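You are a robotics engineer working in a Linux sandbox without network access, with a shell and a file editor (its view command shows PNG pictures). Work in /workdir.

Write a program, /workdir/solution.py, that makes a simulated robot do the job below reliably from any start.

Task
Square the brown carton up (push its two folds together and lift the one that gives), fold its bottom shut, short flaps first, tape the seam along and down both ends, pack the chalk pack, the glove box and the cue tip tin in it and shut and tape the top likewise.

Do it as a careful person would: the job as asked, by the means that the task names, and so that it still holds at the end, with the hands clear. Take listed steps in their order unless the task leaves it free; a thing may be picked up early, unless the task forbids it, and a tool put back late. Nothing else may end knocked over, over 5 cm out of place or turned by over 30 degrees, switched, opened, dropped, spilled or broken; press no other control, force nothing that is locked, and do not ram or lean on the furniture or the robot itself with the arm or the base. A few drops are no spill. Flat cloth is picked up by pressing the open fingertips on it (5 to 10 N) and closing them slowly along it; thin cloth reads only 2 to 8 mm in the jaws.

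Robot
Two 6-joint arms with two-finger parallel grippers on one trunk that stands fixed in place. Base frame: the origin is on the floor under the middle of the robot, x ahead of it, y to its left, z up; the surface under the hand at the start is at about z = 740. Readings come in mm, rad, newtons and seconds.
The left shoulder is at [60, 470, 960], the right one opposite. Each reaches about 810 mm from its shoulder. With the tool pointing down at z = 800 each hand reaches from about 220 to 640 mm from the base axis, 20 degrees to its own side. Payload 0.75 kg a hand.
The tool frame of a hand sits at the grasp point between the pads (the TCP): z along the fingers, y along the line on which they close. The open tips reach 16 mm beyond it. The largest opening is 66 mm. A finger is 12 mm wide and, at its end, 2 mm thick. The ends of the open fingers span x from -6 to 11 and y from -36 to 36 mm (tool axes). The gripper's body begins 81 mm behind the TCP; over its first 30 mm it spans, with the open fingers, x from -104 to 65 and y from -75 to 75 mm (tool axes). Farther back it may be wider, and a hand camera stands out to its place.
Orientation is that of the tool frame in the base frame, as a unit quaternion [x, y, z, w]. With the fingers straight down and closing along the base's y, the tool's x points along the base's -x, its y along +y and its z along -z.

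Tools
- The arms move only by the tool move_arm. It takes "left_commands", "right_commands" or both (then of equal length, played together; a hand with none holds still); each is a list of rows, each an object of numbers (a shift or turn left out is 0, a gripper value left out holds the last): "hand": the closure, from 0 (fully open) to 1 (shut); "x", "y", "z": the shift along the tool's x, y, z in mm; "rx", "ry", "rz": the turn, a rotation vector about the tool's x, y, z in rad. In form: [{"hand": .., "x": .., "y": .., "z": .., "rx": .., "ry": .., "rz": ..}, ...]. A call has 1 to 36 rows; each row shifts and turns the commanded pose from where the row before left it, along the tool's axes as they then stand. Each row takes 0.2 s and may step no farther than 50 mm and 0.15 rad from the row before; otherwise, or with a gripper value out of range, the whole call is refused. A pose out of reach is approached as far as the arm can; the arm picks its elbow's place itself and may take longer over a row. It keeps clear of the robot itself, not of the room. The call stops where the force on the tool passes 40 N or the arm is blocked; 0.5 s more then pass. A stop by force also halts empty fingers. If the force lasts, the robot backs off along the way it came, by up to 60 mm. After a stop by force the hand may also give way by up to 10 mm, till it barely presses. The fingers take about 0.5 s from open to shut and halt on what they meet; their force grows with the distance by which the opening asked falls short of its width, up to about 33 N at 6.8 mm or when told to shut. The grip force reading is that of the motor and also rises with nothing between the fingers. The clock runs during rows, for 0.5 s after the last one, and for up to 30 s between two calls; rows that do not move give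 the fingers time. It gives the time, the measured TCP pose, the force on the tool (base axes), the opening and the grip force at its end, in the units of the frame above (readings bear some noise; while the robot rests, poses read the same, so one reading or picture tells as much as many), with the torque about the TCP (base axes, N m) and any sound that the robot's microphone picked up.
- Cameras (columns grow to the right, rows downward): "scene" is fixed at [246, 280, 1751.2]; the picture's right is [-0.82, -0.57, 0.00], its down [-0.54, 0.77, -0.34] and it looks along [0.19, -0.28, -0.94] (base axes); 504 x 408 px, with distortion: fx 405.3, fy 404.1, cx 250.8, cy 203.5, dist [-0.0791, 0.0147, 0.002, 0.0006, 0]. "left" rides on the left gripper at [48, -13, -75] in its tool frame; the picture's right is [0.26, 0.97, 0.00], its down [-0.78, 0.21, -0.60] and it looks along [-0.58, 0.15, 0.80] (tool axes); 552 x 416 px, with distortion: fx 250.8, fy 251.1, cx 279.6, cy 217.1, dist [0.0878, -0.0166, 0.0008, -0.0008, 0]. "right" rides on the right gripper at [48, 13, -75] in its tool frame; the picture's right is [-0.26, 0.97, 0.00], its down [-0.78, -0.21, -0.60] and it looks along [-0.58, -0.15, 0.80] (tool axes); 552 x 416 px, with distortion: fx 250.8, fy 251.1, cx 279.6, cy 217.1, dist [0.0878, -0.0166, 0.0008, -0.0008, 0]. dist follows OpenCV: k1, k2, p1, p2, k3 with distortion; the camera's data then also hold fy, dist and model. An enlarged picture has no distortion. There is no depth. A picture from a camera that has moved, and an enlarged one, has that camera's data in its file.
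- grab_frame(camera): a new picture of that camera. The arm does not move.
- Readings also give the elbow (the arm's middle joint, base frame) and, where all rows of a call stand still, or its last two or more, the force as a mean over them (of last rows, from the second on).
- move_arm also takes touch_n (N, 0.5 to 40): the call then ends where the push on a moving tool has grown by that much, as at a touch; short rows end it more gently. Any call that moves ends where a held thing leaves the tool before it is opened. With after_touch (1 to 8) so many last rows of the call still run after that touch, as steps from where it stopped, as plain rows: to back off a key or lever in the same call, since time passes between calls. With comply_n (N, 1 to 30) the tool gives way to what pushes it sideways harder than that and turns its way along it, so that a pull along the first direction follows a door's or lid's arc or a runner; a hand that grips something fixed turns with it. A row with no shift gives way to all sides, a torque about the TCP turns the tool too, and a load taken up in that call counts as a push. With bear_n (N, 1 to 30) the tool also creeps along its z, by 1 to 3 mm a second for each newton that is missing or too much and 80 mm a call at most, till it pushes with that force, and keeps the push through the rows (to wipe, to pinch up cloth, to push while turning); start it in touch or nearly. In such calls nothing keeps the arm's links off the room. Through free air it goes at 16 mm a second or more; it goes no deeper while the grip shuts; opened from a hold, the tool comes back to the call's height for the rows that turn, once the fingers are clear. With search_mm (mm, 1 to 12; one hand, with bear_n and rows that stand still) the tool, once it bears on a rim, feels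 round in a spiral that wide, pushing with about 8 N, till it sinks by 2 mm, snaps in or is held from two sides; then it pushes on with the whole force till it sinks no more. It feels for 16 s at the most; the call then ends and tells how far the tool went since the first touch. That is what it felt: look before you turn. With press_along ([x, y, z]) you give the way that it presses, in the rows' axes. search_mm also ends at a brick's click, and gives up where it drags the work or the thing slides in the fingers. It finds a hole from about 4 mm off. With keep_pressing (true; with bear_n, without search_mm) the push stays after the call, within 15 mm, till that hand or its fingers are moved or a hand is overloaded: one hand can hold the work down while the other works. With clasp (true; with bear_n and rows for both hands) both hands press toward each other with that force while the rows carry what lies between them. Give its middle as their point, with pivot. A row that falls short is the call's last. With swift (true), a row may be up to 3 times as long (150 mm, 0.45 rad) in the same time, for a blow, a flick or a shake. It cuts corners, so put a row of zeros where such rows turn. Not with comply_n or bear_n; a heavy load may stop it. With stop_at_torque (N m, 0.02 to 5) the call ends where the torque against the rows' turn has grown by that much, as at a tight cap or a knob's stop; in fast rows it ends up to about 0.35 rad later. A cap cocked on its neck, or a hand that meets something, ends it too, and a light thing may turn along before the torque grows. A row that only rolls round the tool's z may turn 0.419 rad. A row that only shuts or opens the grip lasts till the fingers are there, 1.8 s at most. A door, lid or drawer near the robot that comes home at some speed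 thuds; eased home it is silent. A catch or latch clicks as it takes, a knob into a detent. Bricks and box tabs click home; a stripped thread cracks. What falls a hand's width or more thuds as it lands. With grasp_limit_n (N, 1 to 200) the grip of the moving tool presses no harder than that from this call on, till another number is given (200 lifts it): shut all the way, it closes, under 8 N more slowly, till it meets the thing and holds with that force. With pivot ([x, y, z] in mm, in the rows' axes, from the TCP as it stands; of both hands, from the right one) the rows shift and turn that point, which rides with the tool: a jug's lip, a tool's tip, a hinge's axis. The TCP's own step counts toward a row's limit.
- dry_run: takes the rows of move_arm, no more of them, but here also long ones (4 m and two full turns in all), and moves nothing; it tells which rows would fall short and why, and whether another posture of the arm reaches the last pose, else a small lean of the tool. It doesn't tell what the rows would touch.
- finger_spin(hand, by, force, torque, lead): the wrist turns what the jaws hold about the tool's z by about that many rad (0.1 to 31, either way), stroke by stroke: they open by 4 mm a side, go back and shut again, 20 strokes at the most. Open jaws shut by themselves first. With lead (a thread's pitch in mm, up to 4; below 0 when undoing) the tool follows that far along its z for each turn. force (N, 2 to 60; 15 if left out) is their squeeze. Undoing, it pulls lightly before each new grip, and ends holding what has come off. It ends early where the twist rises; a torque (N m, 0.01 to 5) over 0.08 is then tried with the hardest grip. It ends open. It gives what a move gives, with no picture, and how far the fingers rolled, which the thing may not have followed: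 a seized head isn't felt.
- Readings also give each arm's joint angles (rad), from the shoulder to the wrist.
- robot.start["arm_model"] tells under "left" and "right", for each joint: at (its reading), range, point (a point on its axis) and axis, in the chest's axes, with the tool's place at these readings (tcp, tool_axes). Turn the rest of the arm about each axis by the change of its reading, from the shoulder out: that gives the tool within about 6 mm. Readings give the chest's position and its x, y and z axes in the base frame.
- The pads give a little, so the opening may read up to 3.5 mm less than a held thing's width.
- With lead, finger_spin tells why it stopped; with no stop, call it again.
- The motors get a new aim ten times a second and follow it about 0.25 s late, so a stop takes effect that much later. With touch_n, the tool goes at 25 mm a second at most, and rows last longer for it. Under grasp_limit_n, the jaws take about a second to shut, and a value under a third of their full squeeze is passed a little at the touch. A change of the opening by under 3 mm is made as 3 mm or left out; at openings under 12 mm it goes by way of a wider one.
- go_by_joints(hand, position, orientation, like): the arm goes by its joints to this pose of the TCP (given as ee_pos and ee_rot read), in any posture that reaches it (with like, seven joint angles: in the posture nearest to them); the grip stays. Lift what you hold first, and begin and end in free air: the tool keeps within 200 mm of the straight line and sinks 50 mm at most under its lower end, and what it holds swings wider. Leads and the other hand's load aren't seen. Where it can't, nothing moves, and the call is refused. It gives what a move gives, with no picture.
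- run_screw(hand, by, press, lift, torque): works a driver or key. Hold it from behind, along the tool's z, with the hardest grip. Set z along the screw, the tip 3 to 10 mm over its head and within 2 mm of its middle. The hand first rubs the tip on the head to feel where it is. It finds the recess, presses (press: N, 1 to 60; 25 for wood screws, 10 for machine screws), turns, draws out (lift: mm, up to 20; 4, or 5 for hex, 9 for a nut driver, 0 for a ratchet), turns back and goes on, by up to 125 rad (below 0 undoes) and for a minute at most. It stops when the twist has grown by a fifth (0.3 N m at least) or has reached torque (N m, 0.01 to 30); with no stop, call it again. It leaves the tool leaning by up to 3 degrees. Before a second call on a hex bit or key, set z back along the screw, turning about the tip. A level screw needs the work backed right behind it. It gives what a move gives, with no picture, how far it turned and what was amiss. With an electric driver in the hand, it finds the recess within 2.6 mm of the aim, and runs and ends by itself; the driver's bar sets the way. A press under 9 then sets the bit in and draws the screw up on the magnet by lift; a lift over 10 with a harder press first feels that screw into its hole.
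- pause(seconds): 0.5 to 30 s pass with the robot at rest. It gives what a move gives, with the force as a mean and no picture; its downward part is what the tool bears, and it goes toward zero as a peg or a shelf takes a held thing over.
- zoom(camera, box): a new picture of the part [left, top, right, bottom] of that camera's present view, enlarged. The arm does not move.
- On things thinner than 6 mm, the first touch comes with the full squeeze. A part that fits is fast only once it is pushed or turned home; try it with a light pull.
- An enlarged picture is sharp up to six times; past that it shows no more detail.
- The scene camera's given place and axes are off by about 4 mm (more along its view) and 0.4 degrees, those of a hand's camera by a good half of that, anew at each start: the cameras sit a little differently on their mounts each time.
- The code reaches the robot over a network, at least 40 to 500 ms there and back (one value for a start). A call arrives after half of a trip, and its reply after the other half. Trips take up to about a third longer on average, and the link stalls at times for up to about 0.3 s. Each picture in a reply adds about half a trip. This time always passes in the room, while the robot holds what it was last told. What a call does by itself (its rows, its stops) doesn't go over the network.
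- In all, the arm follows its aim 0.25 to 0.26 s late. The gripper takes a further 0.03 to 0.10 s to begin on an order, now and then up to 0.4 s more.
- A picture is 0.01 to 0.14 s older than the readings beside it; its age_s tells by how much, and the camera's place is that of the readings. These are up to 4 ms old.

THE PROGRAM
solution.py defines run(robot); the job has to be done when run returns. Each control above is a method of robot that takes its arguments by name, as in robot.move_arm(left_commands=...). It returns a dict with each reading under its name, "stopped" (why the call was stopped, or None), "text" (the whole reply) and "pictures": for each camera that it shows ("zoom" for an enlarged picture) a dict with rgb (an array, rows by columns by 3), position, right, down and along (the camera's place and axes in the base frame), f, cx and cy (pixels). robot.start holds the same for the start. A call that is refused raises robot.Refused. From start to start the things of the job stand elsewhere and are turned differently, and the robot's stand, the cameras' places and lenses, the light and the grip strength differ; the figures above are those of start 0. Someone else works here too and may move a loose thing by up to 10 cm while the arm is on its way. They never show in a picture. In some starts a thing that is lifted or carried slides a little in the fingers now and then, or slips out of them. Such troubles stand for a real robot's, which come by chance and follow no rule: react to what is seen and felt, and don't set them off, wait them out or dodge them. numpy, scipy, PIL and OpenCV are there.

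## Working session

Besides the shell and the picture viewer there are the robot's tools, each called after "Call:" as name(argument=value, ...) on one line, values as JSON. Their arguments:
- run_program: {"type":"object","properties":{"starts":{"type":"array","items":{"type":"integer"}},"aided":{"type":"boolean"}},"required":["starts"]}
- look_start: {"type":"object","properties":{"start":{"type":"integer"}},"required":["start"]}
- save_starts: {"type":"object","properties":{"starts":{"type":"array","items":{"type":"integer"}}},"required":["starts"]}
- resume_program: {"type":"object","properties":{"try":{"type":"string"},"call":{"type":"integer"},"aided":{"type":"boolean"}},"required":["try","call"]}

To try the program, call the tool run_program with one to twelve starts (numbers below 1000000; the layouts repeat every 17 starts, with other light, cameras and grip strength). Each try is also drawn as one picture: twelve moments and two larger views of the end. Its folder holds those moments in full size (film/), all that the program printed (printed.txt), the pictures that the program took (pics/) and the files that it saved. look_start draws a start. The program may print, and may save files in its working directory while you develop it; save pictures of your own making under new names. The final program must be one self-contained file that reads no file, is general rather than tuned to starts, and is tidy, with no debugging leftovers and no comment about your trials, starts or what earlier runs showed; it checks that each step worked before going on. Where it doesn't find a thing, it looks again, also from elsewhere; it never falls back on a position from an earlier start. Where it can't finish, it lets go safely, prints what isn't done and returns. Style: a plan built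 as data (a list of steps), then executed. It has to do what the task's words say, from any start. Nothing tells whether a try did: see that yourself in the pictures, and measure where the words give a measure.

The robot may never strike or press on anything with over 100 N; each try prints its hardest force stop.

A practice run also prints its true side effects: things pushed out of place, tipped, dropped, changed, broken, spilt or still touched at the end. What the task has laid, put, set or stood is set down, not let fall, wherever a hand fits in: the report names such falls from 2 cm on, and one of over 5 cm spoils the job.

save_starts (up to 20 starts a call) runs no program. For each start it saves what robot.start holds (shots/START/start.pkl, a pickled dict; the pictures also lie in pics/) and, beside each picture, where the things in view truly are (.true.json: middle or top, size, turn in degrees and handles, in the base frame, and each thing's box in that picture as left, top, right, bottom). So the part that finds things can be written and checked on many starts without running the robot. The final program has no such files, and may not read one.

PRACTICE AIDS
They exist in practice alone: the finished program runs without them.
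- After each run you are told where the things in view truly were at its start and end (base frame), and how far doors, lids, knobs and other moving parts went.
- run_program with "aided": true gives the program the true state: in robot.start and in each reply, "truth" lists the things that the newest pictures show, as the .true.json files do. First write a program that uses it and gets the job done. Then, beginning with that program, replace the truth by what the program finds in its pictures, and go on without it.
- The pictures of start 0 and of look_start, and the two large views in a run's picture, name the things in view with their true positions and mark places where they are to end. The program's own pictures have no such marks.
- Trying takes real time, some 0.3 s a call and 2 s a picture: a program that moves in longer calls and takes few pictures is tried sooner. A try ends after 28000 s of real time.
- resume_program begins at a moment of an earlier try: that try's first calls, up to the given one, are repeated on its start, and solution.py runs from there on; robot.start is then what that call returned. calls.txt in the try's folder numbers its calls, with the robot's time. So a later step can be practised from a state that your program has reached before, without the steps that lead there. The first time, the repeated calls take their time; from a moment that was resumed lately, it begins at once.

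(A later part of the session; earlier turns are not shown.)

```bash
cd /workdir && wc -l src/*.py && cat src/p7_tape.py
```

```text
  230 src/p1_base.py
  456 src/p2_see.py
  233 src/p3_job.py
   66 src/p4_steps.py
  210 src/p5_items.py
  286 src/p6_carton.py
  227 src/p7_tape.py
   68 src/p8_pack.py
   62 src/p9_plan.py
 1838 total


# ---------------------------------------------------------------- the tape gun

HANDLE = np.array([-38.0, -17, GUN_MIDDLE - 2])
ROLLER = np.array([142.0, -51, GUN_MIDDLE])
HANDLE_WIDTH = 24

Mount = namedtuple("Mount", "axes origin")


def gun_grasp(pose):
    ahead = heading(pose[2])
    place = turn(Z * pose[2]) @ HANDLE + [pose[0], pose[1], TABLE]
    return Aim(place, frame(leaning(ahead, 8), -ahead), grip=closure_for(50))


def mount_gun(job, mount):
    """Notes how the gun sits in the right hand's tool frame."""
    arm = job.arms["right"]
    job.held["right"], job.mount = GUN, mount
    arm.weight, arm.weight_at = 4.0, mount.origin + mount.axes @ [10, -5, GUN_MIDDLE]
    arm.carried = np.array([[-153, -17, 28], [154, -51, 4], [154, -51, 53], [36, 63, 4], [36, 63, 53], [90, 9, 4]]) \
        @ mount.axes.T + mount.origin


def slipped(mount, droop, slide):
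    """The mount after the gun has turned and slid between the pads."""
    turning = turn(-Y * droop).T
    return Mount(turning @ mount.axes, turning @ mount.origin + turning @ mount.axes @ slide)


def holding_gun(job, roller, ahead, lean, push=ZERO):
    """The aim that has the roller there, rolling against `ahead` with the handle leaning that way."""
    down, right = leaning(ahead, lean), cross(ahead, Z)
    axes = np.column_stack([down, cross(right, down), right])
    return Aim(roller, axes @ job.mount.axes.T, push, 1, job.mount.origin + job.mount.axes @ ROLLER)


def take_gun(job):
    """Takes the tape gun by the front of its handle."""
    if "right" in job.held:
        return
    for _ in range(4):
        job.locate([GUN], "right")
        pose = job.things[GUN]
        aim = gun_grasp(pose)
        job.travel(right=backed(aim, 130))
        seen = find_thing(job.views(aim.p, 200, ["right"]), GUN, pose)
        if seen is not None and norm(seen - pose) < 13:
            break
    else:
        raise Setback("the tape gun does not stay put")
    job.gun_home = pose if job.gun_home is None else job.gun_home
    job.move((25, 8), 1, right=[backed(aim, 45), aim])
    job.grip("right", 1, 5, grasp_limit_n=200)
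    if not holds(job, "right", HANDLE_WIDTH):
        raise Setback("the tape gun's handle is not between the fingers")
    p, R = job.arms["right"].pose()
    mount_gun(job, slipped(Mount(R.T @ turn(Z * pose[2]), R.T @ ([pose[0], pose[1], TABLE] - p)), 20, ZERO))
    job.move((8, 20), right=[aim.but(Z * 90, grip=1), aim.but(Z * 220, grip=1)])


def measure_gun(job):
    """Shows the gun to the left camera to learn how it has settled in the grip."""
    shape, colour = Boxes.of(GUN_PARTS + TAPE_SPAN), KINDS[GUN].colour
    for way in (-45, -30, -55):
        ahead, roller = heading(way), np.array([470.0, -240, 1000])
        middle = roller + Z * 130
        job.travel(right=holding_gun(job, roller, ahead, 0), left=gaze("left", middle - ahead * 330 + Z * 20, middle))
        if not holds(job, "right", HANDLE_WIDTH):
            raise Setback("the tape gun has slipped out of the hand")
        p, R = job.arms["right"].pose()
        views = job.views(middle, 220, ["left"])
        for view in views:
            view.dusk = -1

        def build(x):
            mount = slipped(job.mount, x[0], np.array(x[1:]))
            return shape.placed(R @ mount.axes, p + R @ mount.origin)

        x, _ = climb(views, build, colour, np.zeros(4), (8, 4, 0, 0), 4)
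        fit = refine(views, build, colour, x, (10, 2.5, 1.5, 2.5), spacing=6, nudge=0.8)
        if fit.edges >= 40 and fit.share > 0.6 and fit.doubt[0] < 1.2:
            mount_gun(job, slipped(job.mount, fit.x[0], fit.x[1:]))
            return
    raise Setback("the tape gun is not to be seen in the hand")


def return_gun(job):
    """Lays the tape gun down where it was taken; it turns level in the grip as its roller meets the table."""
    if "right" not in job.held:
        return
    home = job.gun_home
    aim = gun_grasp(home).but(grip=1)
    job.travel(right=aim.but(Z * 220))
    job.move((20, 7), right=[aim.but(Z * 120), aim.but(Z * 20)])
    job.arms["right"].weight = 0.0
    job.move(4, 2, right=aim.but(-Z * 2))
    release(job, "right", 50)
    job.move((10, 25), right=[backed(aim.but(grip=None), 40), backed(aim.but(grip=None), 120)])
    job.locate([GUN], "right")
    if norm(job.things[GUN][:2] - home[:2]) > 25 or abs(wrap(job.things[GUN][2] - home[2])) > 15:
        raise Setback("the tape gun is not back in its place")
    job.gun_home = None


# ---------------------------------------------------------------- taping

# The roller's way: along the seam, over the shut flaps, the handle's lean and veer, and the push along and down.
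OVER_THE_FAR_END = ((142, 70, 34, -8, 0, 0),)
ONTO_THE_FAR_END = ((142, 30, 30, -8, 0, 0), (140, -20, 22, -8, 0, 0), (136, -48, 14, -8, 0, 0), (126, -48, 14, -8, 0, 0),
                    (125.5, -48, 14, -8, -6, 0))
UP_AND_OVER = ((125.5, -48, 14, -8, -7, 0), (125.5, -28, 19, -8, -7, 0), (125.5, -8, 24, -8, -6, 0), (124, 6, 26, -7, -2, -1),
               (116, 17, 27, -5, 0, -1), (104, 15, 26, -3, 0, 0), (99, 12, 26, -2, -1, 9), (55, 12, 24, 0, -1, 10))
ALONG_THE_SEAM = ((-70, 12, 47, 3, -1, 9),)
ROUND_THE_NEAR_EDGE = ((-104, 12, 50, 4, -1, 8), (-118, 9, 50, 5, 0, 6), (-127, 4, 50, 7, 0, 3), (-133, 0, 54, 16, 0, 0),
                       (-133, -6, 69, 16, 0, 0), (-126, -10, 70, 16, 6, 0))
DOWN_AND_CUT = ((-126, -46, 70, 16, 6, 0), (-126, -46, 45, 10, 5, 0), (-131, -46, 29, 6, 4, 0))
CLEAR_OF_THE_END = ((-145, -42, 32, 6, 0, 0), (-155, -20, 34, 6, 0, 0), (-155, 60, 34, 6, 0, 0))
PULLING_OFF = ((-195, 50, 55, 12, 0, 0),)


def roller_aims(job, c, way):
    return [holding_gun(job, c.point(along, 0, c.crease + BOARD / 2 + height), heading(c.pose[2] + veer), lean,
                        c.axes[0] * forth - Z * down) for along, height, lean, veer, forth, down in way]


def straddle(c, height, down=0.0, forth=0.0):
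    """The open left fingers, one on each long flap."""
    way = heading(c.pose[2] - 40)
    return Aim(c.point(-32, 0, c.crease + BOARD / 2 + height), frame(leaning(way, 45), way), c.axes[0] * forth - Z * down, 0,
               np.array([-5, 0, 16.0]))


def steadier(c, height, down=0.0, forth=0.0):
    """The shut left fingers, on the seam behind the gun."""
    way = heading(c.pose[2] - 100)
    return Aim(c.point(50, 0, c.crease + BOARD / 2 + height), frame(leaning(way, 40), -way), c.axes[0] * forth - Z * down, 1,
               np.array([5, 0, 16.0]))


def roll(job, c, way, holder=None, step=6):
    """Runs the roller along a way while the left hand holds the carton against it."""
    aims = roller_aims(job, c, way)
    left = {"left": [holder(c, 0, 19, -0.5 * aim.push @ c.axes[0]) for aim in aims]} if holder else {}
    job.move(step, right=aims, **left)


def feel(job, normal):
    """With the roller on a face of the carton, corrects where it is thought to sit in the hand."""
    arm = job.arms["right"]
    miss = arm.error() @ normal
    if abs(miss) > 18 or norm(arm.error()) > 28:
        raise Setback("the roller does not meet the carton where it should")
    mount_gun(job, Mount(job.mount.axes, job.mount.origin - arm.aim.R.T @ normal * miss))


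def lay_tape(job):
    """Shuts the long flaps with the left hand and runs the gun up the far end, along the seam and down the near end."""
    job.carton = facing(job.carton, X)
    c = job.approach_carton(lambda c: {"left": straddle(c, 85), "right": roller_aims(job, c, OVER_THE_FAR_END)[0]})
    ahead, left = c.axes
    job.move((15, 7), left=[straddle(c, 50), straddle(c, 20, 9), straddle(c, 0, 18)])
    if job.arms["left"].error()[2] > 8:
        raise Setback("the long flaps do not shut")
    roll(job, c, ONTO_THE_FAR_END, straddle, (20, 15, 12, 5))
    feel(job, ahead)
    roll(job, c, UP_AND_OVER, straddle)
    job.carton = replace(c, flaps=(90, 90, 90, 90), taped=True)
    feel(job, Z)
    job.move((8, 10, 20, 30), left=[straddle(c, 0), straddle(c, 18), straddle(c, 50).but(left * 90),
                                    steadier(c, 90).but(left * 110 - ahead * 30)])
    roll(job, c, ALONG_THE_SEAM, step=8)
    feel(job, Z)
    job.move((30, 20, 6), left=[steadier(c, 70).but(left * 70), steadier(c, 15), steadier(c, 0), steadier(c, 0, 19)])
    roll(job, c, ROUND_THE_NEAR_EDGE, steadier)
    job.sounds = ""
    roll(job, c, DOWN_AND_CUT, steadier)
    roll(job, c, CLEAR_OF_THE_END, steadier, (6, 12, 20))
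    job.move((8, 25), left=[steadier(c, 0), steadier(c, 90).but(left * 60)])
    if "snap" not in job.sounds:
        job.move(15, right=roller_aims(job, c, PULLING_OFF))


def taped_share(view, spots, left, normal):
    """The share of spots on a face's middle line that look more orange, on both sides of it, than the card beside them."""
    if unit(view.C - spots.mean(0)) @ normal < 0.25:
        return 0.0
    rgb = view.sample(view.project(spots[:, None] + np.array([-60, -50, 50, 60, -5, 5])[:, None] * left))
    orange = np.log(rgb[..., 0] / rgb[..., 2])
    return np.mean(orange[:, 4:].min(1) > np.median(orange[:, :4]) + 0.2)


def untaped_parts(job):
    """Looks at the seam and at both ends; names those where the tape does not lie."""
    job.carton = c = facing(job.locate_carton(), X)
    ahead, left = c.axes
    parts = {"seam": (np.array([c.point(along, 0, c.crease + BOARD / 2) for along in range(-95, 96, 10)]), Z)}
    for name, s in (("near end", -1), ("far end", 1)):
        parts[name] = np.array([c.point(s * (LENGTH / 2 + BOARD), 0, c.crease - depth) for depth in range(10, 35, 4)]), s * ahead
    for rise, out in ((130, 100), (200, 140), (90, 120)):
        job.travel(left=gaze("left", c.point(115 + out, 200, c.crease + rise), c.point(100, 0, c.crease)),
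                   right=gaze("right", c.point(-115 - out, -70, c.crease + rise + 80), c.point(-80, 0, c.crease)))
        views = job.views(job.carton_middle(), 200, SIDE)
        parts = {name: (spots, normal) for name, (spots, normal) in parts.items()
                 if max(taped_share(view, spots, left, normal) for view in views) < 0.85}
        if not parts:
            break
    return list(parts)


def tape_seam(job):
    swing(job, TAPING_POSE, 14)
    take_gun(job)
    measure_gun(job)
    lay_tape(job)


def inspect_tape(job):
    """Lays another strip over the first if that does not cover the seam and both ends."""
    if untaped_parts(job):
        tape_seam(job)
        return_gun(job)
        missing = untaped_parts(job)
        if missing:
            raise Setback("no tape on the " + " and the ".join(missing))
```

```bash
cd /workdir && cat dev/wrap.py dev/x2.py dev/x3.py dev/v.py dev/x5.py dev/x9.py tools/mk.sh tools/res.py tools/l.sh tools/tp.sh; ls tries | tail -5
```

```text
# ======================= dev wrapper
import pickle, base64, io, time, zlib, traceback
np.set_printoptions(precision=1, suppress=True, linewidth=220)
_log=open('log.txt','a'); T={}; J=[None]; NC=[0]
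def print(*a): _log.write(' '.join(str(x) for x in a)+'\n'); _log.flush()
class Proxy:
    def __init__(s,r): s._r=r; s.start=r.start; s.Refused=r.Refused; s.t=r.start.get('clock',0); s.last=r.start
    def __getattr__(s,n):
        f=getattr(s._r,n)
        def g(**k):
            r=f(**k); NC[0]+=1; s.t=r.get('clock',s.t)
            if 'left_ee_pos' in r: s.last=r
            if r.get('truth'):
                for t in r['truth']: T[t['name']]=dict(t,n=NC[0])
            for key in r:
                if ('sound' in key or 'heard' in key) and r[key]: print('  SOUND',key,s.t,str(r[key])[:100])
            odd=[l for l in r.get('text','').splitlines() if l.strip() and l.split(':')[0] not in r and 'picture' not in l[:30]]
            if odd: open('texts.txt','a').write(f"#{NC[0]} {n} {' | '.join(odd)[:600]}\n")
            if r.get('stopped'): print('  STOP',s.t,r['stopped'][:250])
            return r
        return g
class _P(pickle.Pickler):
    def persistent_id(s,o):
        if isinstance(o,Proxy): return 'robot'
        if isinstance(o,View): return 'none'
        if isinstance(o,type) and globals().get(o.__name__) is o: return 'c'+o.__name__
class _U(pickle.Unpickler):
    def persistent_load(s,i): return s.robot if i=='robot' else None if i=='none' else globals()[i[1:]]
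def dump(job,i):
    b=io.BytesIO(); _P(b).dump(job); open('states.txt','a').write(f'{i} {NC[0]} {job.robot.t} {base64.b64encode(zlib.compress(b.getvalue())).decode()}\n')
def tstate():
    s=''; c=T.get('brown carton'); n=max([t['n'] for t in T.values()]+[0])
    for k,t in sorted(T.items(),key=lambda v:v[0].split()[::-1]):
        if 'now' in t and t['n']>=n-3 and abs(t['now'])>0.9:
            w=k.split()[2:]; s+=f" {''.join(x[0] if x!='bottom' else 'B' for x in w[:-1])}{'W' if w[-1]=='wall' else ''}={t['now']:.0f}"
    for k in ITEMS:
        t=T.get(k); f=T.get('brown carton')
        if t and f and t['n']>=n-3 and t['centre'][1]<90 and J[0].carton.stance==UPRIGHT:
            s+=f" {k[:2]}{np.r_[J[0].carton.local(np.array(t['centre'])),t['centre'][2]].round()}"
    return s
def tpose(c):
    n=max([t['n'] for t in T.values()]+[0]); g=lambda k:T[k] if k in T and T[k]['n']>=n-3 else None
    f=g('brown carton')
    if not f: return None
    if c.stance==LYING: return np.array([*f['centre'][:2],c.pose[2]+wrap(f['yaw']+90-c.pose[2],180)])
    yaw=c.pose[2]+wrap(f['yaw']-c.pose[2],180); w=heading(yaw+90); p=np.array(f['centre'],float); p=p+w*76.75*np.sign((c.point(0,0,0)-p)@w)
    return np.array([p[0],p[1],yaw])
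def show(tag,hands=SIDE):
    j=J[0]
    for h in hands:
        a=j.arms[h]; print(f"  {tag} t={j.robot.t:.0f} {h[0]} aim{a.aim.p} err{a.error()} re{angle_between(a.pose()[1],a.aim.R):.1f} F{np.array(j.robot.last[h+'_ft_force'])} op{a.opening}")
def snap(tag,target=None,radius=200):
    j=J[0]; j.views(j.carton_middle() if target is None else target,radius,()); t=tpose(j.carton)
    print(f'  {tag} t={j.robot.t:.0f} #{NC[0]}',None if t is None else t,'tilt',T.get('brown carton',{}).get('tilt'),tstate())
_refine=refine; LASTFIT=[None]
def refine(*a,**k): LASTFIT[0]=_refine(*a,**k); return LASTFIT[0]
def fs(): f=LASTFIT[0]; return f'n{f.edges} s{f.share:.2f} d{f.doubt[:3].max():.1f}' if f else ''
_find_carton=find_carton
def find_carton(views,e):
    c=_find_carton(views,e); x=LASTFIT[0].x; t=tpose(e.given(x))
    print(f'  carton #{NC[0]}',x,fs(),'' if c else 'REJECT','err',None if t is None else x[:3]-t,tstate()); return c
_find_thing=find_thing
def find_thing(views,name,*a,**k):
    LASTFIT[0]=None; x=_find_thing(views,name,*a,**k); t=T.get('red tape gun' if name==GUN else name)
    print(f'  {name} #{NC[0]}',x,fs(),'err',None if x is None or t is None else np.r_[x[:2]-t['centre'][:2],wrap(x[2]-t['yaw'],KINDS[name].period or 1e-6)],'' if x is not None else t and t['centre']); return x
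_fit_trims=fit_trims
def fit_trims(views,m,c):
    r=_fit_trims(views,m,c); t=tpose(c); print('  trims',len(views),f'res {r[2]:.2f}','err',None if t is None else r[0]-t,r[1]['left'][6:],r[1]['right'][6:]); return r
import json
_view=Job.view
def view(s,camera,box=None):
    v=_view(s,camera,box); open('views.txt','a').write(json.dumps([NC[0],camera,np.median(s.greys[camera] or [np.full(3,135.)],0).tolist(),None if v.joints is None else v.joints.tolist(),v.C.tolist(),v.R.tolist()])+'\n'); return v
Job.view=view
FIRST,LAST=0,99
def run(robot):
    px=Proxy(robot); first=0
    if robot.start.get('clock',0)>0:
        first,NC[0],_,b=RESUME; u=_U(io.BytesIO(zlib.decompress(base64.b64decode(b)))); u.robot=px; job=u.load(); [job.__dict__.setdefault(k,v) for k,v in Job(px).__dict__.items()]; job.view('scene')
    else: job=Job(px)
    J[0]=job
    for i,step in list(enumerate(PLAN))[first:LAST+1]:
        dump(job,i); print(f'== {i} {step.title} t={px.t:.0f} #{NC[0]}')
        try: ok=carry_out(job,step) if RETRY else step.action(job,*step.arguments) or True
        except Exception: print(" <".join(f.name for f in traceback.extract_tb(__import__("sys").exc_info()[2])[1:]),"\nEXC",traceback.format_exc().splitlines()[-1]); return
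        if not ok: print('GAVE UP'); return
    dump(job,i+1); print(f'== end t={px.t:.0f} #{NC[0]}')
RETRY=False
_grip=Job.grip
def grip(s,hand,closure,*a,**k):
    if closure==1: show('pre',[hand])
    _grip(s,hand,closure,*a,**k)
    if closure==1: print('  gripped',s.arms[hand].opening)
Job.grip=grip
_wait=Job.wait
def wait(s,t): show('w'); snap('w'); _wait(s,t)
Job.wait=wait
_move=Job.move
VERB=set()
def move(s,*a,**k):
    _move(s,*a,**k)
    import inspect
    f=inspect.stack()[1].function
    if f in VERB: show(f,[h for h in SIDE if h in k]); snap(f)
Job.move=move
VERB={'pack'}
def gtruth(tag):
    j=J[0]; g=T['red tape gun']; p,R=j.arms['right'].pose()
    c=R.T@(np.array(g['centre'])-p); h=R.T@(np.array(g['handles'][0])-p); d=c-h
    dl=np.degrees(np.arctan2(d[2],-d[0]))+1.4; sw=np.degrees(np.arcsin(d[1]/np.linalg.norm(d)))-10.5
    G=np.array([[-cos(dl),0,sin(dl)],[0,1,0],[-sin(dl),0,-cos(dl)]]).T@turn(Z*sw); m=j.mount
    print(f'  {tag} gun true droop {dl:.1f} swing {sw:.1f} c',c,'roller',c+G@[142,-51,0],'| model droop',round(np.degrees(np.arctan2(m.axes[2,0],-m.axes[0,0])),1),'c',m.origin+m.axes@[0,0,28.5],'roller',m.origin+m.axes@ROLLER,'op',j.arms['right'].opening)
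_ts=taped_share
def taped_share(view,spots,left,normal):
    r=_ts(view,spots,left,normal)
    rgb = view.sample(view.project(spots[:, None] + np.array([-60, -50, 50, 60, -5, 5])[:, None] * left)); o=np.log(rgb[..., 0] / rgb[..., 2])
    if unit(view.C - spots.mean(0)) @ normal >= 0.25: print('   share',view.camera,normal,f'{r:.2f} card {np.median(o[:,:4]):.2f} tape',(o[:,4:].min(1)*100).astype(int))
    return r
#!/bin/bash
# mk.sh [python lines appended]
cd /workdir; cat src/p*.py dev/wrap.py dev/resume.py > solution.py; for l in "$@"; do if [ -f "$l" ]; then cat "$l"; else echo "$l"; fi >> solution.py; done; python3 -c "import ast;ast.parse(open('solution.py').read())"
import sys,glob
d=glob.glob(f'/workdir/runs/{sys.argv[1]}*')[0]; n=int(sys.argv[2]); m=int(sys.argv[3]) if len(sys.argv)>3 else n
L=[l.split() for l in open(d+'/states.txt') if int(l.split()[0])==n][-1]
open('/workdir/dev/resume.py','w').write(f'RESUME=({m},{L[1]},{L[2]},{L[3]!r})\n')
print(d,'call',L[1],'t',L[2],[l.strip()[:60] for l in open(d+'/calls.txt') if l.split()[0]==L[1]])
cd /workdir; tools/lg.sh "${1:-.}" ${2:-190} | sed -E 's/bB=9. fB=9. lB=(9.|89) rB=(9.|89)//; s/bW=9. lW=8. rW=8.//; s/np.float64//g; s/ +/ /g; s/spread_long_flaps/spread/'
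cd /workdir; tools/lg.sh "SOUND|err|gun|Setb" 170 | sed 's/| model.*//; s/ c \[.* op/ op/; s/bB=90 fB=90 lB=90 rB=90//; s/bW=93 lW=87 rW=87//'; cd runs/$(ls runs | tail -1)/pics; python3 /workdir/tools/mos.py /tmp/m1.png 4 $(ls *zoom.png | tail -${1:-8}); python3 -c "
import cv2; i=cv2.imread('/tmp/m1.png'); cv2.imwrite('/tmp/m1.png',cv2.resize((255*(i/255.)**0.7).astype('uint8'),None,fx=.75,fy=.75,interpolation=3))"ls: cannot access 'tries': No such file or directory
```

```bash
cd /workdir && cat src/p1_base.py src/p3_job.py
```

```text
"""Square up a flat carton, fold and tape its bottom, pack three things, fold and tape its top.

Lengths are in mm, forces in N, joint angles in rad and all other angles in degrees.
"""
from collections import namedtuple
from dataclasses import dataclass, field, replace
from functools import lru_cache

import cv2
import numpy as np
from scipy.spatial.transform import Rotation

X, Y, Z = np.eye(3)
ZERO = np.zeros(3)
SIDE = {"left": 1, "right": -1}
TABLE = 740.0


class Setback(Exception):
    """A step did not go as it should."""


# ---------------------------------------------------------------- geometry

def cos(degrees):
    return np.cos(np.radians(degrees))


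def sin(degrees):
    return np.sin(np.radians(degrees))


def norm(v):
    return float(np.linalg.norm(v))


def unit(v):
    return np.asarray(v, float) / norm(v)


def cross(a, b):
    return np.array([a[1] * b[2] - a[2] * b[1], a[2] * b[0] - a[0] * b[2], a[0] * b[1] - a[1] * b[0]])


def heading(degrees):
    return np.array([cos(degrees), sin(degrees), 0.0])


def wrap(degrees, period=360):
    return (degrees + period / 2) % period - period / 2


def turn(vector):
    """The rotation by a rotation vector given in degrees."""
    return cv2.Rodrigues(np.radians(np.asarray(vector, float)))[0]


def angle_between(A, B):
    return np.degrees(np.arccos(np.clip((np.trace(A.T @ B) - 1) / 2, -1, 1)))


def frame(z, x):
    """The axes with the given z whose x is as near to the given one as can be."""
    z = unit(z)
    y = unit(cross(z, x))
    return np.column_stack([cross(y, z), y, z])


def leaning(towards, degrees):
    """The direction of fingers that point down and lean their tips that far towards a side."""
    return towards * sin(degrees) - Z * cos(degrees)


# ---------------------------------------------------------------- kinematics

UPPER_ARM, FOREARM, HAND = np.array([59.55, 0.0, 300.0]), 300.0, 199.7
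JOINT_LOW = np.radians([-175, -104, 22, -175, 6, -175])
JOINT_HIGH = np.radians([175, 70, 178, 175, 126, 175])
JOINT_STIFFNESS = np.array([80.0, 450, 350, 60, 90, 15])
JOINT_FRICTION = np.array([0.004, 0.0095, 0.009, 0.004, 0.004, 0.007])
JOINT_SAG = np.array([0, 0.002, 0.002, 0, 0, 0])


def shoulder(hand):
    return np.array([60.0, 470.0 * SIDE[hand], 960.0])


def about_y(a):
    c, s = np.cos(a), np.sin(a)
    return np.array([[c, 0, s], [0, 1, 0], [-s, 0, c]])


def about_z(a):
    c, s = np.cos(a), np.sin(a)
    return np.array([[c, -s, 0], [s, c, 0], [0, 0, 1]])


def chain(hand, q):
    """The tool's place and axes, and a point on each joint's axis with that axis."""
    waist = about_z(q[0])
    forearm = waist @ about_y(q[1] + q[2])
    rolled = forearm @ about_z(q[3])
    R = rolled @ about_y(q[4]) @ about_z(q[5])
    base = shoulder(hand)
    elbow = base + waist @ about_y(q[1]) @ UPPER_ARM
    wrist = elbow + FOREARM * forearm[:, 2]
    axes = [Z, waist[:, 1], waist[:, 1], forearm[:, 2], rolled[:, 1], R[:, 2]]
    return wrist + HAND * R[:, 2], R, [base, base, elbow, wrist, wrist, wrist], axes


def forward(hand, q):
    return chain(hand, q)[:2]


def inverse(hand, p, R):
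    """The joint angles for a tool pose; out of reach, the elbow leaves its range."""
    d = p - HAND * R[:, 2] - shoulder(hand)
    upper, crook = norm(UPPER_ARM), np.arctan2(UPPER_ARM[0], UPPER_ARM[2])
    bend = np.arccos(np.clip((d @ d - upper ** 2 - FOREARM ** 2) / (2 * upper * FOREARM), -1, 1))
    inner = np.arctan2(FOREARM * np.sin(bend), upper + FOREARM * np.cos(bend))
    arm = [np.arctan2(d[1], d[0]), np.arctan2(norm(d[:2]), d[2]) - inner - crook, bend + crook]
    M = (about_z(arm[0]) @ about_y(arm[1] + arm[2])).T @ R
    return np.array(arm + [np.arctan2(M[1, 2], M[0, 2]), np.arccos(np.clip(M[2, 2], -1, 1)), np.arctan2(M[2, 1], -M[2, 0])])


def joint_margin(q):
    return np.degrees(min((q - JOINT_LOW).min(), (JOINT_HIGH - q).min()))


@dataclass
class Aim:
    """Where the tool's point `at` is to be, the tool's axes, its push there and its closure."""
    p: np.ndarray
    R: np.ndarray
    push: np.ndarray = field(default_factory=ZERO.copy)
    grip: float = None
    at: np.ndarray = field(default_factory=ZERO.copy)

    @property
    def tcp(self):
        return self.p - self.R @ self.at

    def but(self, shift=ZERO, **changes):
        return replace(self, p=self.p + shift, **changes)

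    def towards(self, other, t):
        p = self.tcp + self.R @ other.at
        R = self.R @ Rotation.from_rotvec(Rotation.from_matrix(self.R.T @ other.R).as_rotvec() * t).as_matrix()
        return Aim(p + (other.p - p) * t, R, self.push + (other.push - self.push) * t, other.grip, other.at)

    def rows_to(self, other, step):
        span = max(norm(other.tcp - self.tcp) / step, angle_between(self.R, other.R) / 7,
                   norm(other.push - self.push) / 3, 1)
        return int(np.ceil(span - 1e-6))


class Arm:
    """One arm: turns true tool poses and pushes into rows for its soft, slightly misread joints."""

    def __init__(self, hand, reading):
        self.hand = hand
        self.offset = np.zeros(6)
        self.lag = np.zeros(6)
        self.weight, self.weight_at = 0.0, ZERO
        self.carried = np.zeros((0, 3))
        self.read(reading)
        self.restart()

    def read(self, reading):
        h = self.hand
        self.read_pose = np.array(reading[h + "_ee_pos"], float), Rotation.from_quat(reading[h + "_ee_rot"]).as_matrix()
        self.read_q = inverse(h, *self.read_pose)
        self.opening = reading[h + "_opening"]

    def restart(self):
        """Go on from where the arm stands, as the robot does after a stop."""
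        self.command = self.read_pose
        self.q = self.read_q + self.offset
        self.aim = Aim(*self.pose())

    def trim(self, offset):
        self.q = self.q + offset - self.offset
        self.aim = Aim(*forward(self.hand, self.q))
        self.offset = offset

    def pose(self):
        return forward(self.hand, self.read_q + self.offset)

    def error(self):
        p, R = self.pose()
        return p + R @ self.aim.at - self.aim.p

    def margin(self, q):
        return joint_margin(q - self.offset)

    def joints_for(self, aim):
        return inverse(self.hand, aim.tcp, aim.R)

    def ease(self, aims):
        """How far, in degrees, a path keeps from the joints' limits and from jumps of the wrist."""
        q = self.joints_for(aims[0])
        worst = self.margin(q)
        for a, b in zip(aims, aims[1:]):
            n = a.rows_to(b, 40)
            for k in range(1, n + 1):
                if worst < 0:
                    return worst
                last, q = q, self.joints_for(a.towards(b, k / n))
                worst = min(worst, self.margin(q), 45 - np.degrees(np.abs(q - last).max()))
        return worst

    def row(self, aim):
        q = self.joints_for(aim)
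        if self.margin(q) < -3 or np.abs(q - self.q).max() > 0.8:
            raise Setback(f"the {self.hand} arm cannot reach {np.round(aim.tcp)}")
        self.lag = np.clip(self.lag + (q - self.q) / 0.003, -1, 1)
        self.q, self.aim = q, aim
        p, R, points, axes = chain(self.hand, q)
        torque = np.array([axis @ (cross(aim.p - point, aim.push) + cross(p + R @ self.weight_at - point, Z * self.weight))
                           for point, axis in zip(points, axes)]) / 1000
        p, R = forward(self.hand, q - self.offset - JOINT_SAG + JOINT_FRICTION * self.lag + torque / JOINT_STIFFNESS)
        p0, R0 = self.command
        shift, spin = R0.T @ (p - p0), Rotation.from_matrix(R0.T @ R).as_rotvec()
        shift *= 49.5 / max(49.5, norm(shift))
        spin *= 0.149 / max(0.149, norm(spin))
        self.command = p0 + R0 @ shift, R0 @ Rotation.from_rotvec(spin).as_matrix()
        row = dict(zip(("x", "y", "z", "rx", "ry", "rz"), map(float, [*shift, *spin])))
        if aim.grip is not None:
            row["hand"] = float(aim.grip)
        return row


# ---------------------------------------------------------------- moving and looking

def mirrored(*points):
    return [(x, s * y, z) for x, y, z in points for s in (1, -1)]


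HAND_POINTS = np.array(mirrored((-6, 35, 16), (11, 35, 16), (0, 41, -3), (0, 49, -25), (0, 62, -65), (22, 75, -85),
                                (-22, 75, -85), (-60, 30, -85), (-104, 30, -85), (-104, 30, -130), (65, 30, -72),
                                (0, 35, -200)), float)
LOOKOUTS = {"left": ((265, 235), (345, 300), (225, 170)), "right": ((265, -325), (345, -380), (225, -235))}
WORK_SPOT = np.array([410.0, -50, 820])


def camera_mount(hand):
    """The place and the axes (right, down, along) of a hand's camera in its tool frame."""
    s = SIDE[hand]
    return np.array([48.0, -13 * s, -75]), frame([-0.577, 0.153 * s, 0.802], [0.256 * s, 0.967, 0])


def camera_aim(hand, eye, target, roll):
    """The aim that puts a hand's camera at `eye` with the target in the part of the picture clear of the fingers."""
    place, axes = camera_mount(hand)
    R = frame(target - eye, cross(Z, target - shoulder(hand))) @ turn(Z * roll) @ turn(-X * 17) @ axes.T
    return Aim(eye - R @ place, R, grip=0)


def gaze(hand, eye, target):
    """An aim within reach that looks at the target from about `eye`."""
    homewards = unit((shoulder(hand) - eye) * [1, 1, 0])
    aims = [camera_aim(hand, eye + homewards * back, target, roll)
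            for back in (0, 25, 50, 80) for roll in (0, 25, -25, 50, -50, 75, -75)]
    return max(aims, key=lambda aim: min(joint_margin(inverse(hand, aim.p, aim.R)), 6))


def room_left(points, floor, back=630):
    """How far points keep from the floor height, the leaflet at the back and the robot's platform."""
    x, _, z = points.T
    return min((z - floor).min(), (back + 0.3 * (z - TABLE) - x).min(), np.maximum(x - 200, z - 835).min())


class Job:
    """The robot, its arms and what is known of the things on the table."""

    def __init__(self, robot):
        self.robot = robot
        self.arms = {hand: Arm(hand, robot.start) for hand in SIDE}
        self.trims = {"scene": np.zeros(6), "left": np.zeros(12), "right": np.zeros(12)}
        self.greys = {camera: [] for camera in self.trims}
        self.scene = None
        self.carton = Carton(LYING, np.array([400.0, -60, 0]), 2.0)
        self.things = {}
        self.packed, self.offered = [], set()
        self.grasp = self.gun_home = self.mount = None
        self.held = {}
        self.sounds = ""

    def take(self, reply):
        if "left_ee_pos" in reply:
            for arm in self.arms.values():
                arm.read(reply)
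        self.sounds += f" {reply.get('heard') or ''}"
        return reply

    def wait(self, seconds):
        self.take(self.robot.pause(seconds=seconds))

    def play(self, paths, **options):
        """Runs one aim a row for each hand given; a stop on the way is a setback."""
        n = max(map(len, paths.values()))
        for first in range(0, n, 36):
            try:
                rows = {hand + "_commands": [self.arms[hand].row(path[min(i, len(path) - 1)])
                                             for i in range(first, min(n, first + 36))] for hand, path in paths.items()}
                stopped = self.take(self.robot.move_arm(**rows, **options))["stopped"]
            except (Setback, self.robot.Refused) as trouble:
                stopped = str(trouble)
            if stopped:
                for hand in paths:
                    self.arms[hand].restart()
                raise Setback(f"a move was stopped: {stopped}")

    def move(self, step=35, hold=0, **aims):
        """Straight moves through the aims of one hand or of both in step; `step` is in mm a row, per leg."""
        aims = {hand: v if isinstance(v, list) else [v] for hand, v in aims.items()}
        steps = step if isinstance(step, tuple) else (step,)
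        paths, here = {hand: [] for hand in aims}, {hand: self.arms[hand].aim for hand in aims}
        for leg in range(max(map(len, aims.values()))):
            there = {hand: v[min(leg, len(v) - 1)] for hand, v in aims.items()}
            n = max(here[hand].rows_to(there[hand], steps[min(leg, len(steps) - 1)]) for hand in aims)
            for hand in aims:
                paths[hand] += [here[hand].towards(there[hand], k / n) for k in range(1, n + 1)]
            here = there
        self.play({hand: path + path[-1:] * hold for hand, path in paths.items()})

    def grip(self, hand, closure, rows=4, **options):
        self.play({hand: [self.arms[hand].aim.but(grip=closure)] * rows}, **options)

    def hand_points(self, hand, q):
        p, R = forward(hand, q)
        return p + np.vstack([HAND_POINTS, self.arms[hand].carried]) @ R.T

    def route(self, hand, goal, others):
        """A path by the joints to the goal, raised as far as it takes to keep clear of everything."""
        arm, carton = self.arms[hand], self.carton.shape()
        start, end = arm.q, arm.joints_for(goal)
        if arm.margin(end) < -3:
            raise Setback(f"the {hand} arm cannot reach {np.round(goal.tcp)}")

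        def clearance(q):
            points = self.hand_points(hand, q)
            apart = np.linalg.norm(points[:, None] - others, axis=2).min(initial=999) - 60
            return min(room_left(points, TABLE + 50), carton.distance(points) - 10, apart)

        def raised(q, lift):
            return q - lift * np.array([0, 1, -0.4, 0, 0, 0])

        def fill(stops):
            path = []
            for a, b in zip(stops, stops[1:]):
                poses = [Aim(*forward(hand, a + (b - a) * t)) for t in np.linspace(0, 1, 9)]
                span = max(max(norm(v.p - u.p) / 36, angle_between(u.R, v.R) / 7) for u, v in zip(poses, poses[1:]))
                n = int(np.ceil(max(8 * span, np.abs(b - a).max() / 0.2, 1)))
                path += [a + (b - a) * k / n for k in range(1, n + 1)]
            return path

        enough, best = min(20, clearance(start) - 2, clearance(end) - 2), (-np.inf, [])
        for up, over in ((0, 0), (0, 0.2), (0.2, 0), (0.2, 0.2), (0, 0.45), (0.45, 0), (0.45, 0.45), (0.75, 0.75)):
            path = fill([start] + [raised(start, up)] * bool(up) + [raised(end, over)] * bool(over) + [end])
            best = max(best, (min(map(clearance, path)), path), key=lambda option: option[0])
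            if best[0] >= enough:
                break
        return [Aim(*forward(hand, q), grip=goal.grip) for q in best[1][:-1]] + [goal]

    def travel(self, **goals):
        """Free moves of one hand or both to their goals."""
        still = [self.hand_points(hand, arm.q) for hand, arm in self.arms.items() if hand not in goals]
        others = np.vstack(still + [np.zeros((0, 3))])
        self.play({hand: self.route(hand, goal, others) for hand, goal in goals.items()})

    def free_hands(self):
        return [hand for hand in SIDE if hand not in self.held]

    def look_out(self, target=WORK_SPOT, choice=0):
        height = min(target[2] + 390, 1240)
        goals = {hand: gaze(hand, np.array([*LOOKOUTS[hand][choice], height]), target) for hand in self.free_hands()}
        goals = {hand: goal for hand, goal in goals.items()
                 if np.abs(self.arms[hand].joints_for(goal) - self.arms[hand].q).max() > 0.05}
        if goals:
            self.travel(**goals)

    def view(self, camera, box=None):
        """A new view from a camera, whole or enlarged."""
        if box is None:
            picture = self.take(self.robot.grab_frame(camera=camera))["pictures"][camera]
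            grey = table_grey(picture["rgb"])
            self.greys[camera] += [] if grey is None else [grey]
        else:
            picture = self.take(self.robot.zoom(camera=camera, box=box))["pictures"]["zoom"]
        white = np.median(self.greys[camera] or [np.full(3, 135.0)], 0)
        view = View(camera, picture, white, self.arms[camera].read_q if camera in SIDE else None)
        view.C, view.R = view.corrected(self.trims[camera])
        if camera == "scene" and box is None:
            self.scene = view
        return view

    def views(self, target, radius, hands):
        """Views from the hands as they stand, and from the scene camera enlarged round the target."""
        middle = self.scene.project(target)
        half = radius * self.scene.f / norm(target - self.scene.C) * self.scene.size / self.scene.size[1]
        low, high = np.maximum(middle - half, 0), np.minimum(middle + half, self.scene.size)
        scene = [self.view("scene", [int(v) for v in (*low, *high)])] if (high - low > 20).all() else []
        return scene + [self.view(hand) for hand in hands]

    def carton_middle(self):
        c = self.carton
        if c.stance == LYING:
            return c.point(0, -75 * cos(c.skew), TABLE + 75 * sin(c.skew))
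        return c.point(0, 0, c.crease - 40)

    def glance_at_carton(self):
        """The carton as it shows from where the hands are, or None."""
        return find_carton(self.views(self.carton_middle(), 250, self.free_hands()), self.carton)

    def locate_carton(self):
        for choice in range(3):
            self.look_out(self.carton_middle(), choice)
            found = self.glance_at_carton()
            if found:
                self.carton = found
                return found
        raise Setback("the carton is not to be seen as it should be")

    def approach_carton(self, hovers):
        """Brings the hands to their hovers by the carton and makes sure that it is still there."""
        before = self.carton
        self.travel(**hovers(before))
        found = self.glance_at_carton()
        if found is None or norm(found.pose - before.pose) > 4:
            if norm(self.locate_carton().pose - before.pose) > 8:
                raise Setback("the carton has been moved")
            self.travel(**hovers(self.carton))
        return self.carton

    def locate(self, names, hand):
        """Finds loose things, looking with one hand from place after place until all are seen."""
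        middle = np.array([470.0, 200 if hand == "left" else -460, TABLE])
        missing = list(names)
        for dx, dy, height in ((-120, 0, 380), (-20, 110, 330), (-170, -90, 330), (-80, -70, 300), (-160, 150, 300)):
            eye = middle + [dx, dy * SIDE[hand], height]
            self.travel(**{hand: gaze(hand, eye, middle + [0, dy * SIDE[hand] / 2, 0])})
            views = self.views(middle, 270, [hand])
            for name in list(missing):
                found = find_thing(views, name, self.things.get(name))
                if found is not None:
                    self.things[name] = found
                    missing.remove(name)
            if not missing:
                return
        raise Setback("not to be seen: " + ", ".join(missing))

    def withdraw(self):
        """Takes all pushes off and backs the hands out along their fingers and upwards."""
        for hand, arm in self.arms.items():
            aim = Aim(*arm.pose())
            if aim.p[2] > TABLE + 300:
                continue
            for back, up in ((50, 70), (0, 90), (80, 20), (30, 20)):
                path = [aim, aim.but(Z * up / 4 - aim.R[:, 2] * back / 2), aim.but(Z * up - aim.R[:, 2] * back)]
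                if arm.ease(path) > 0:
                    self.move(12, **{hand: path})
                    break
```

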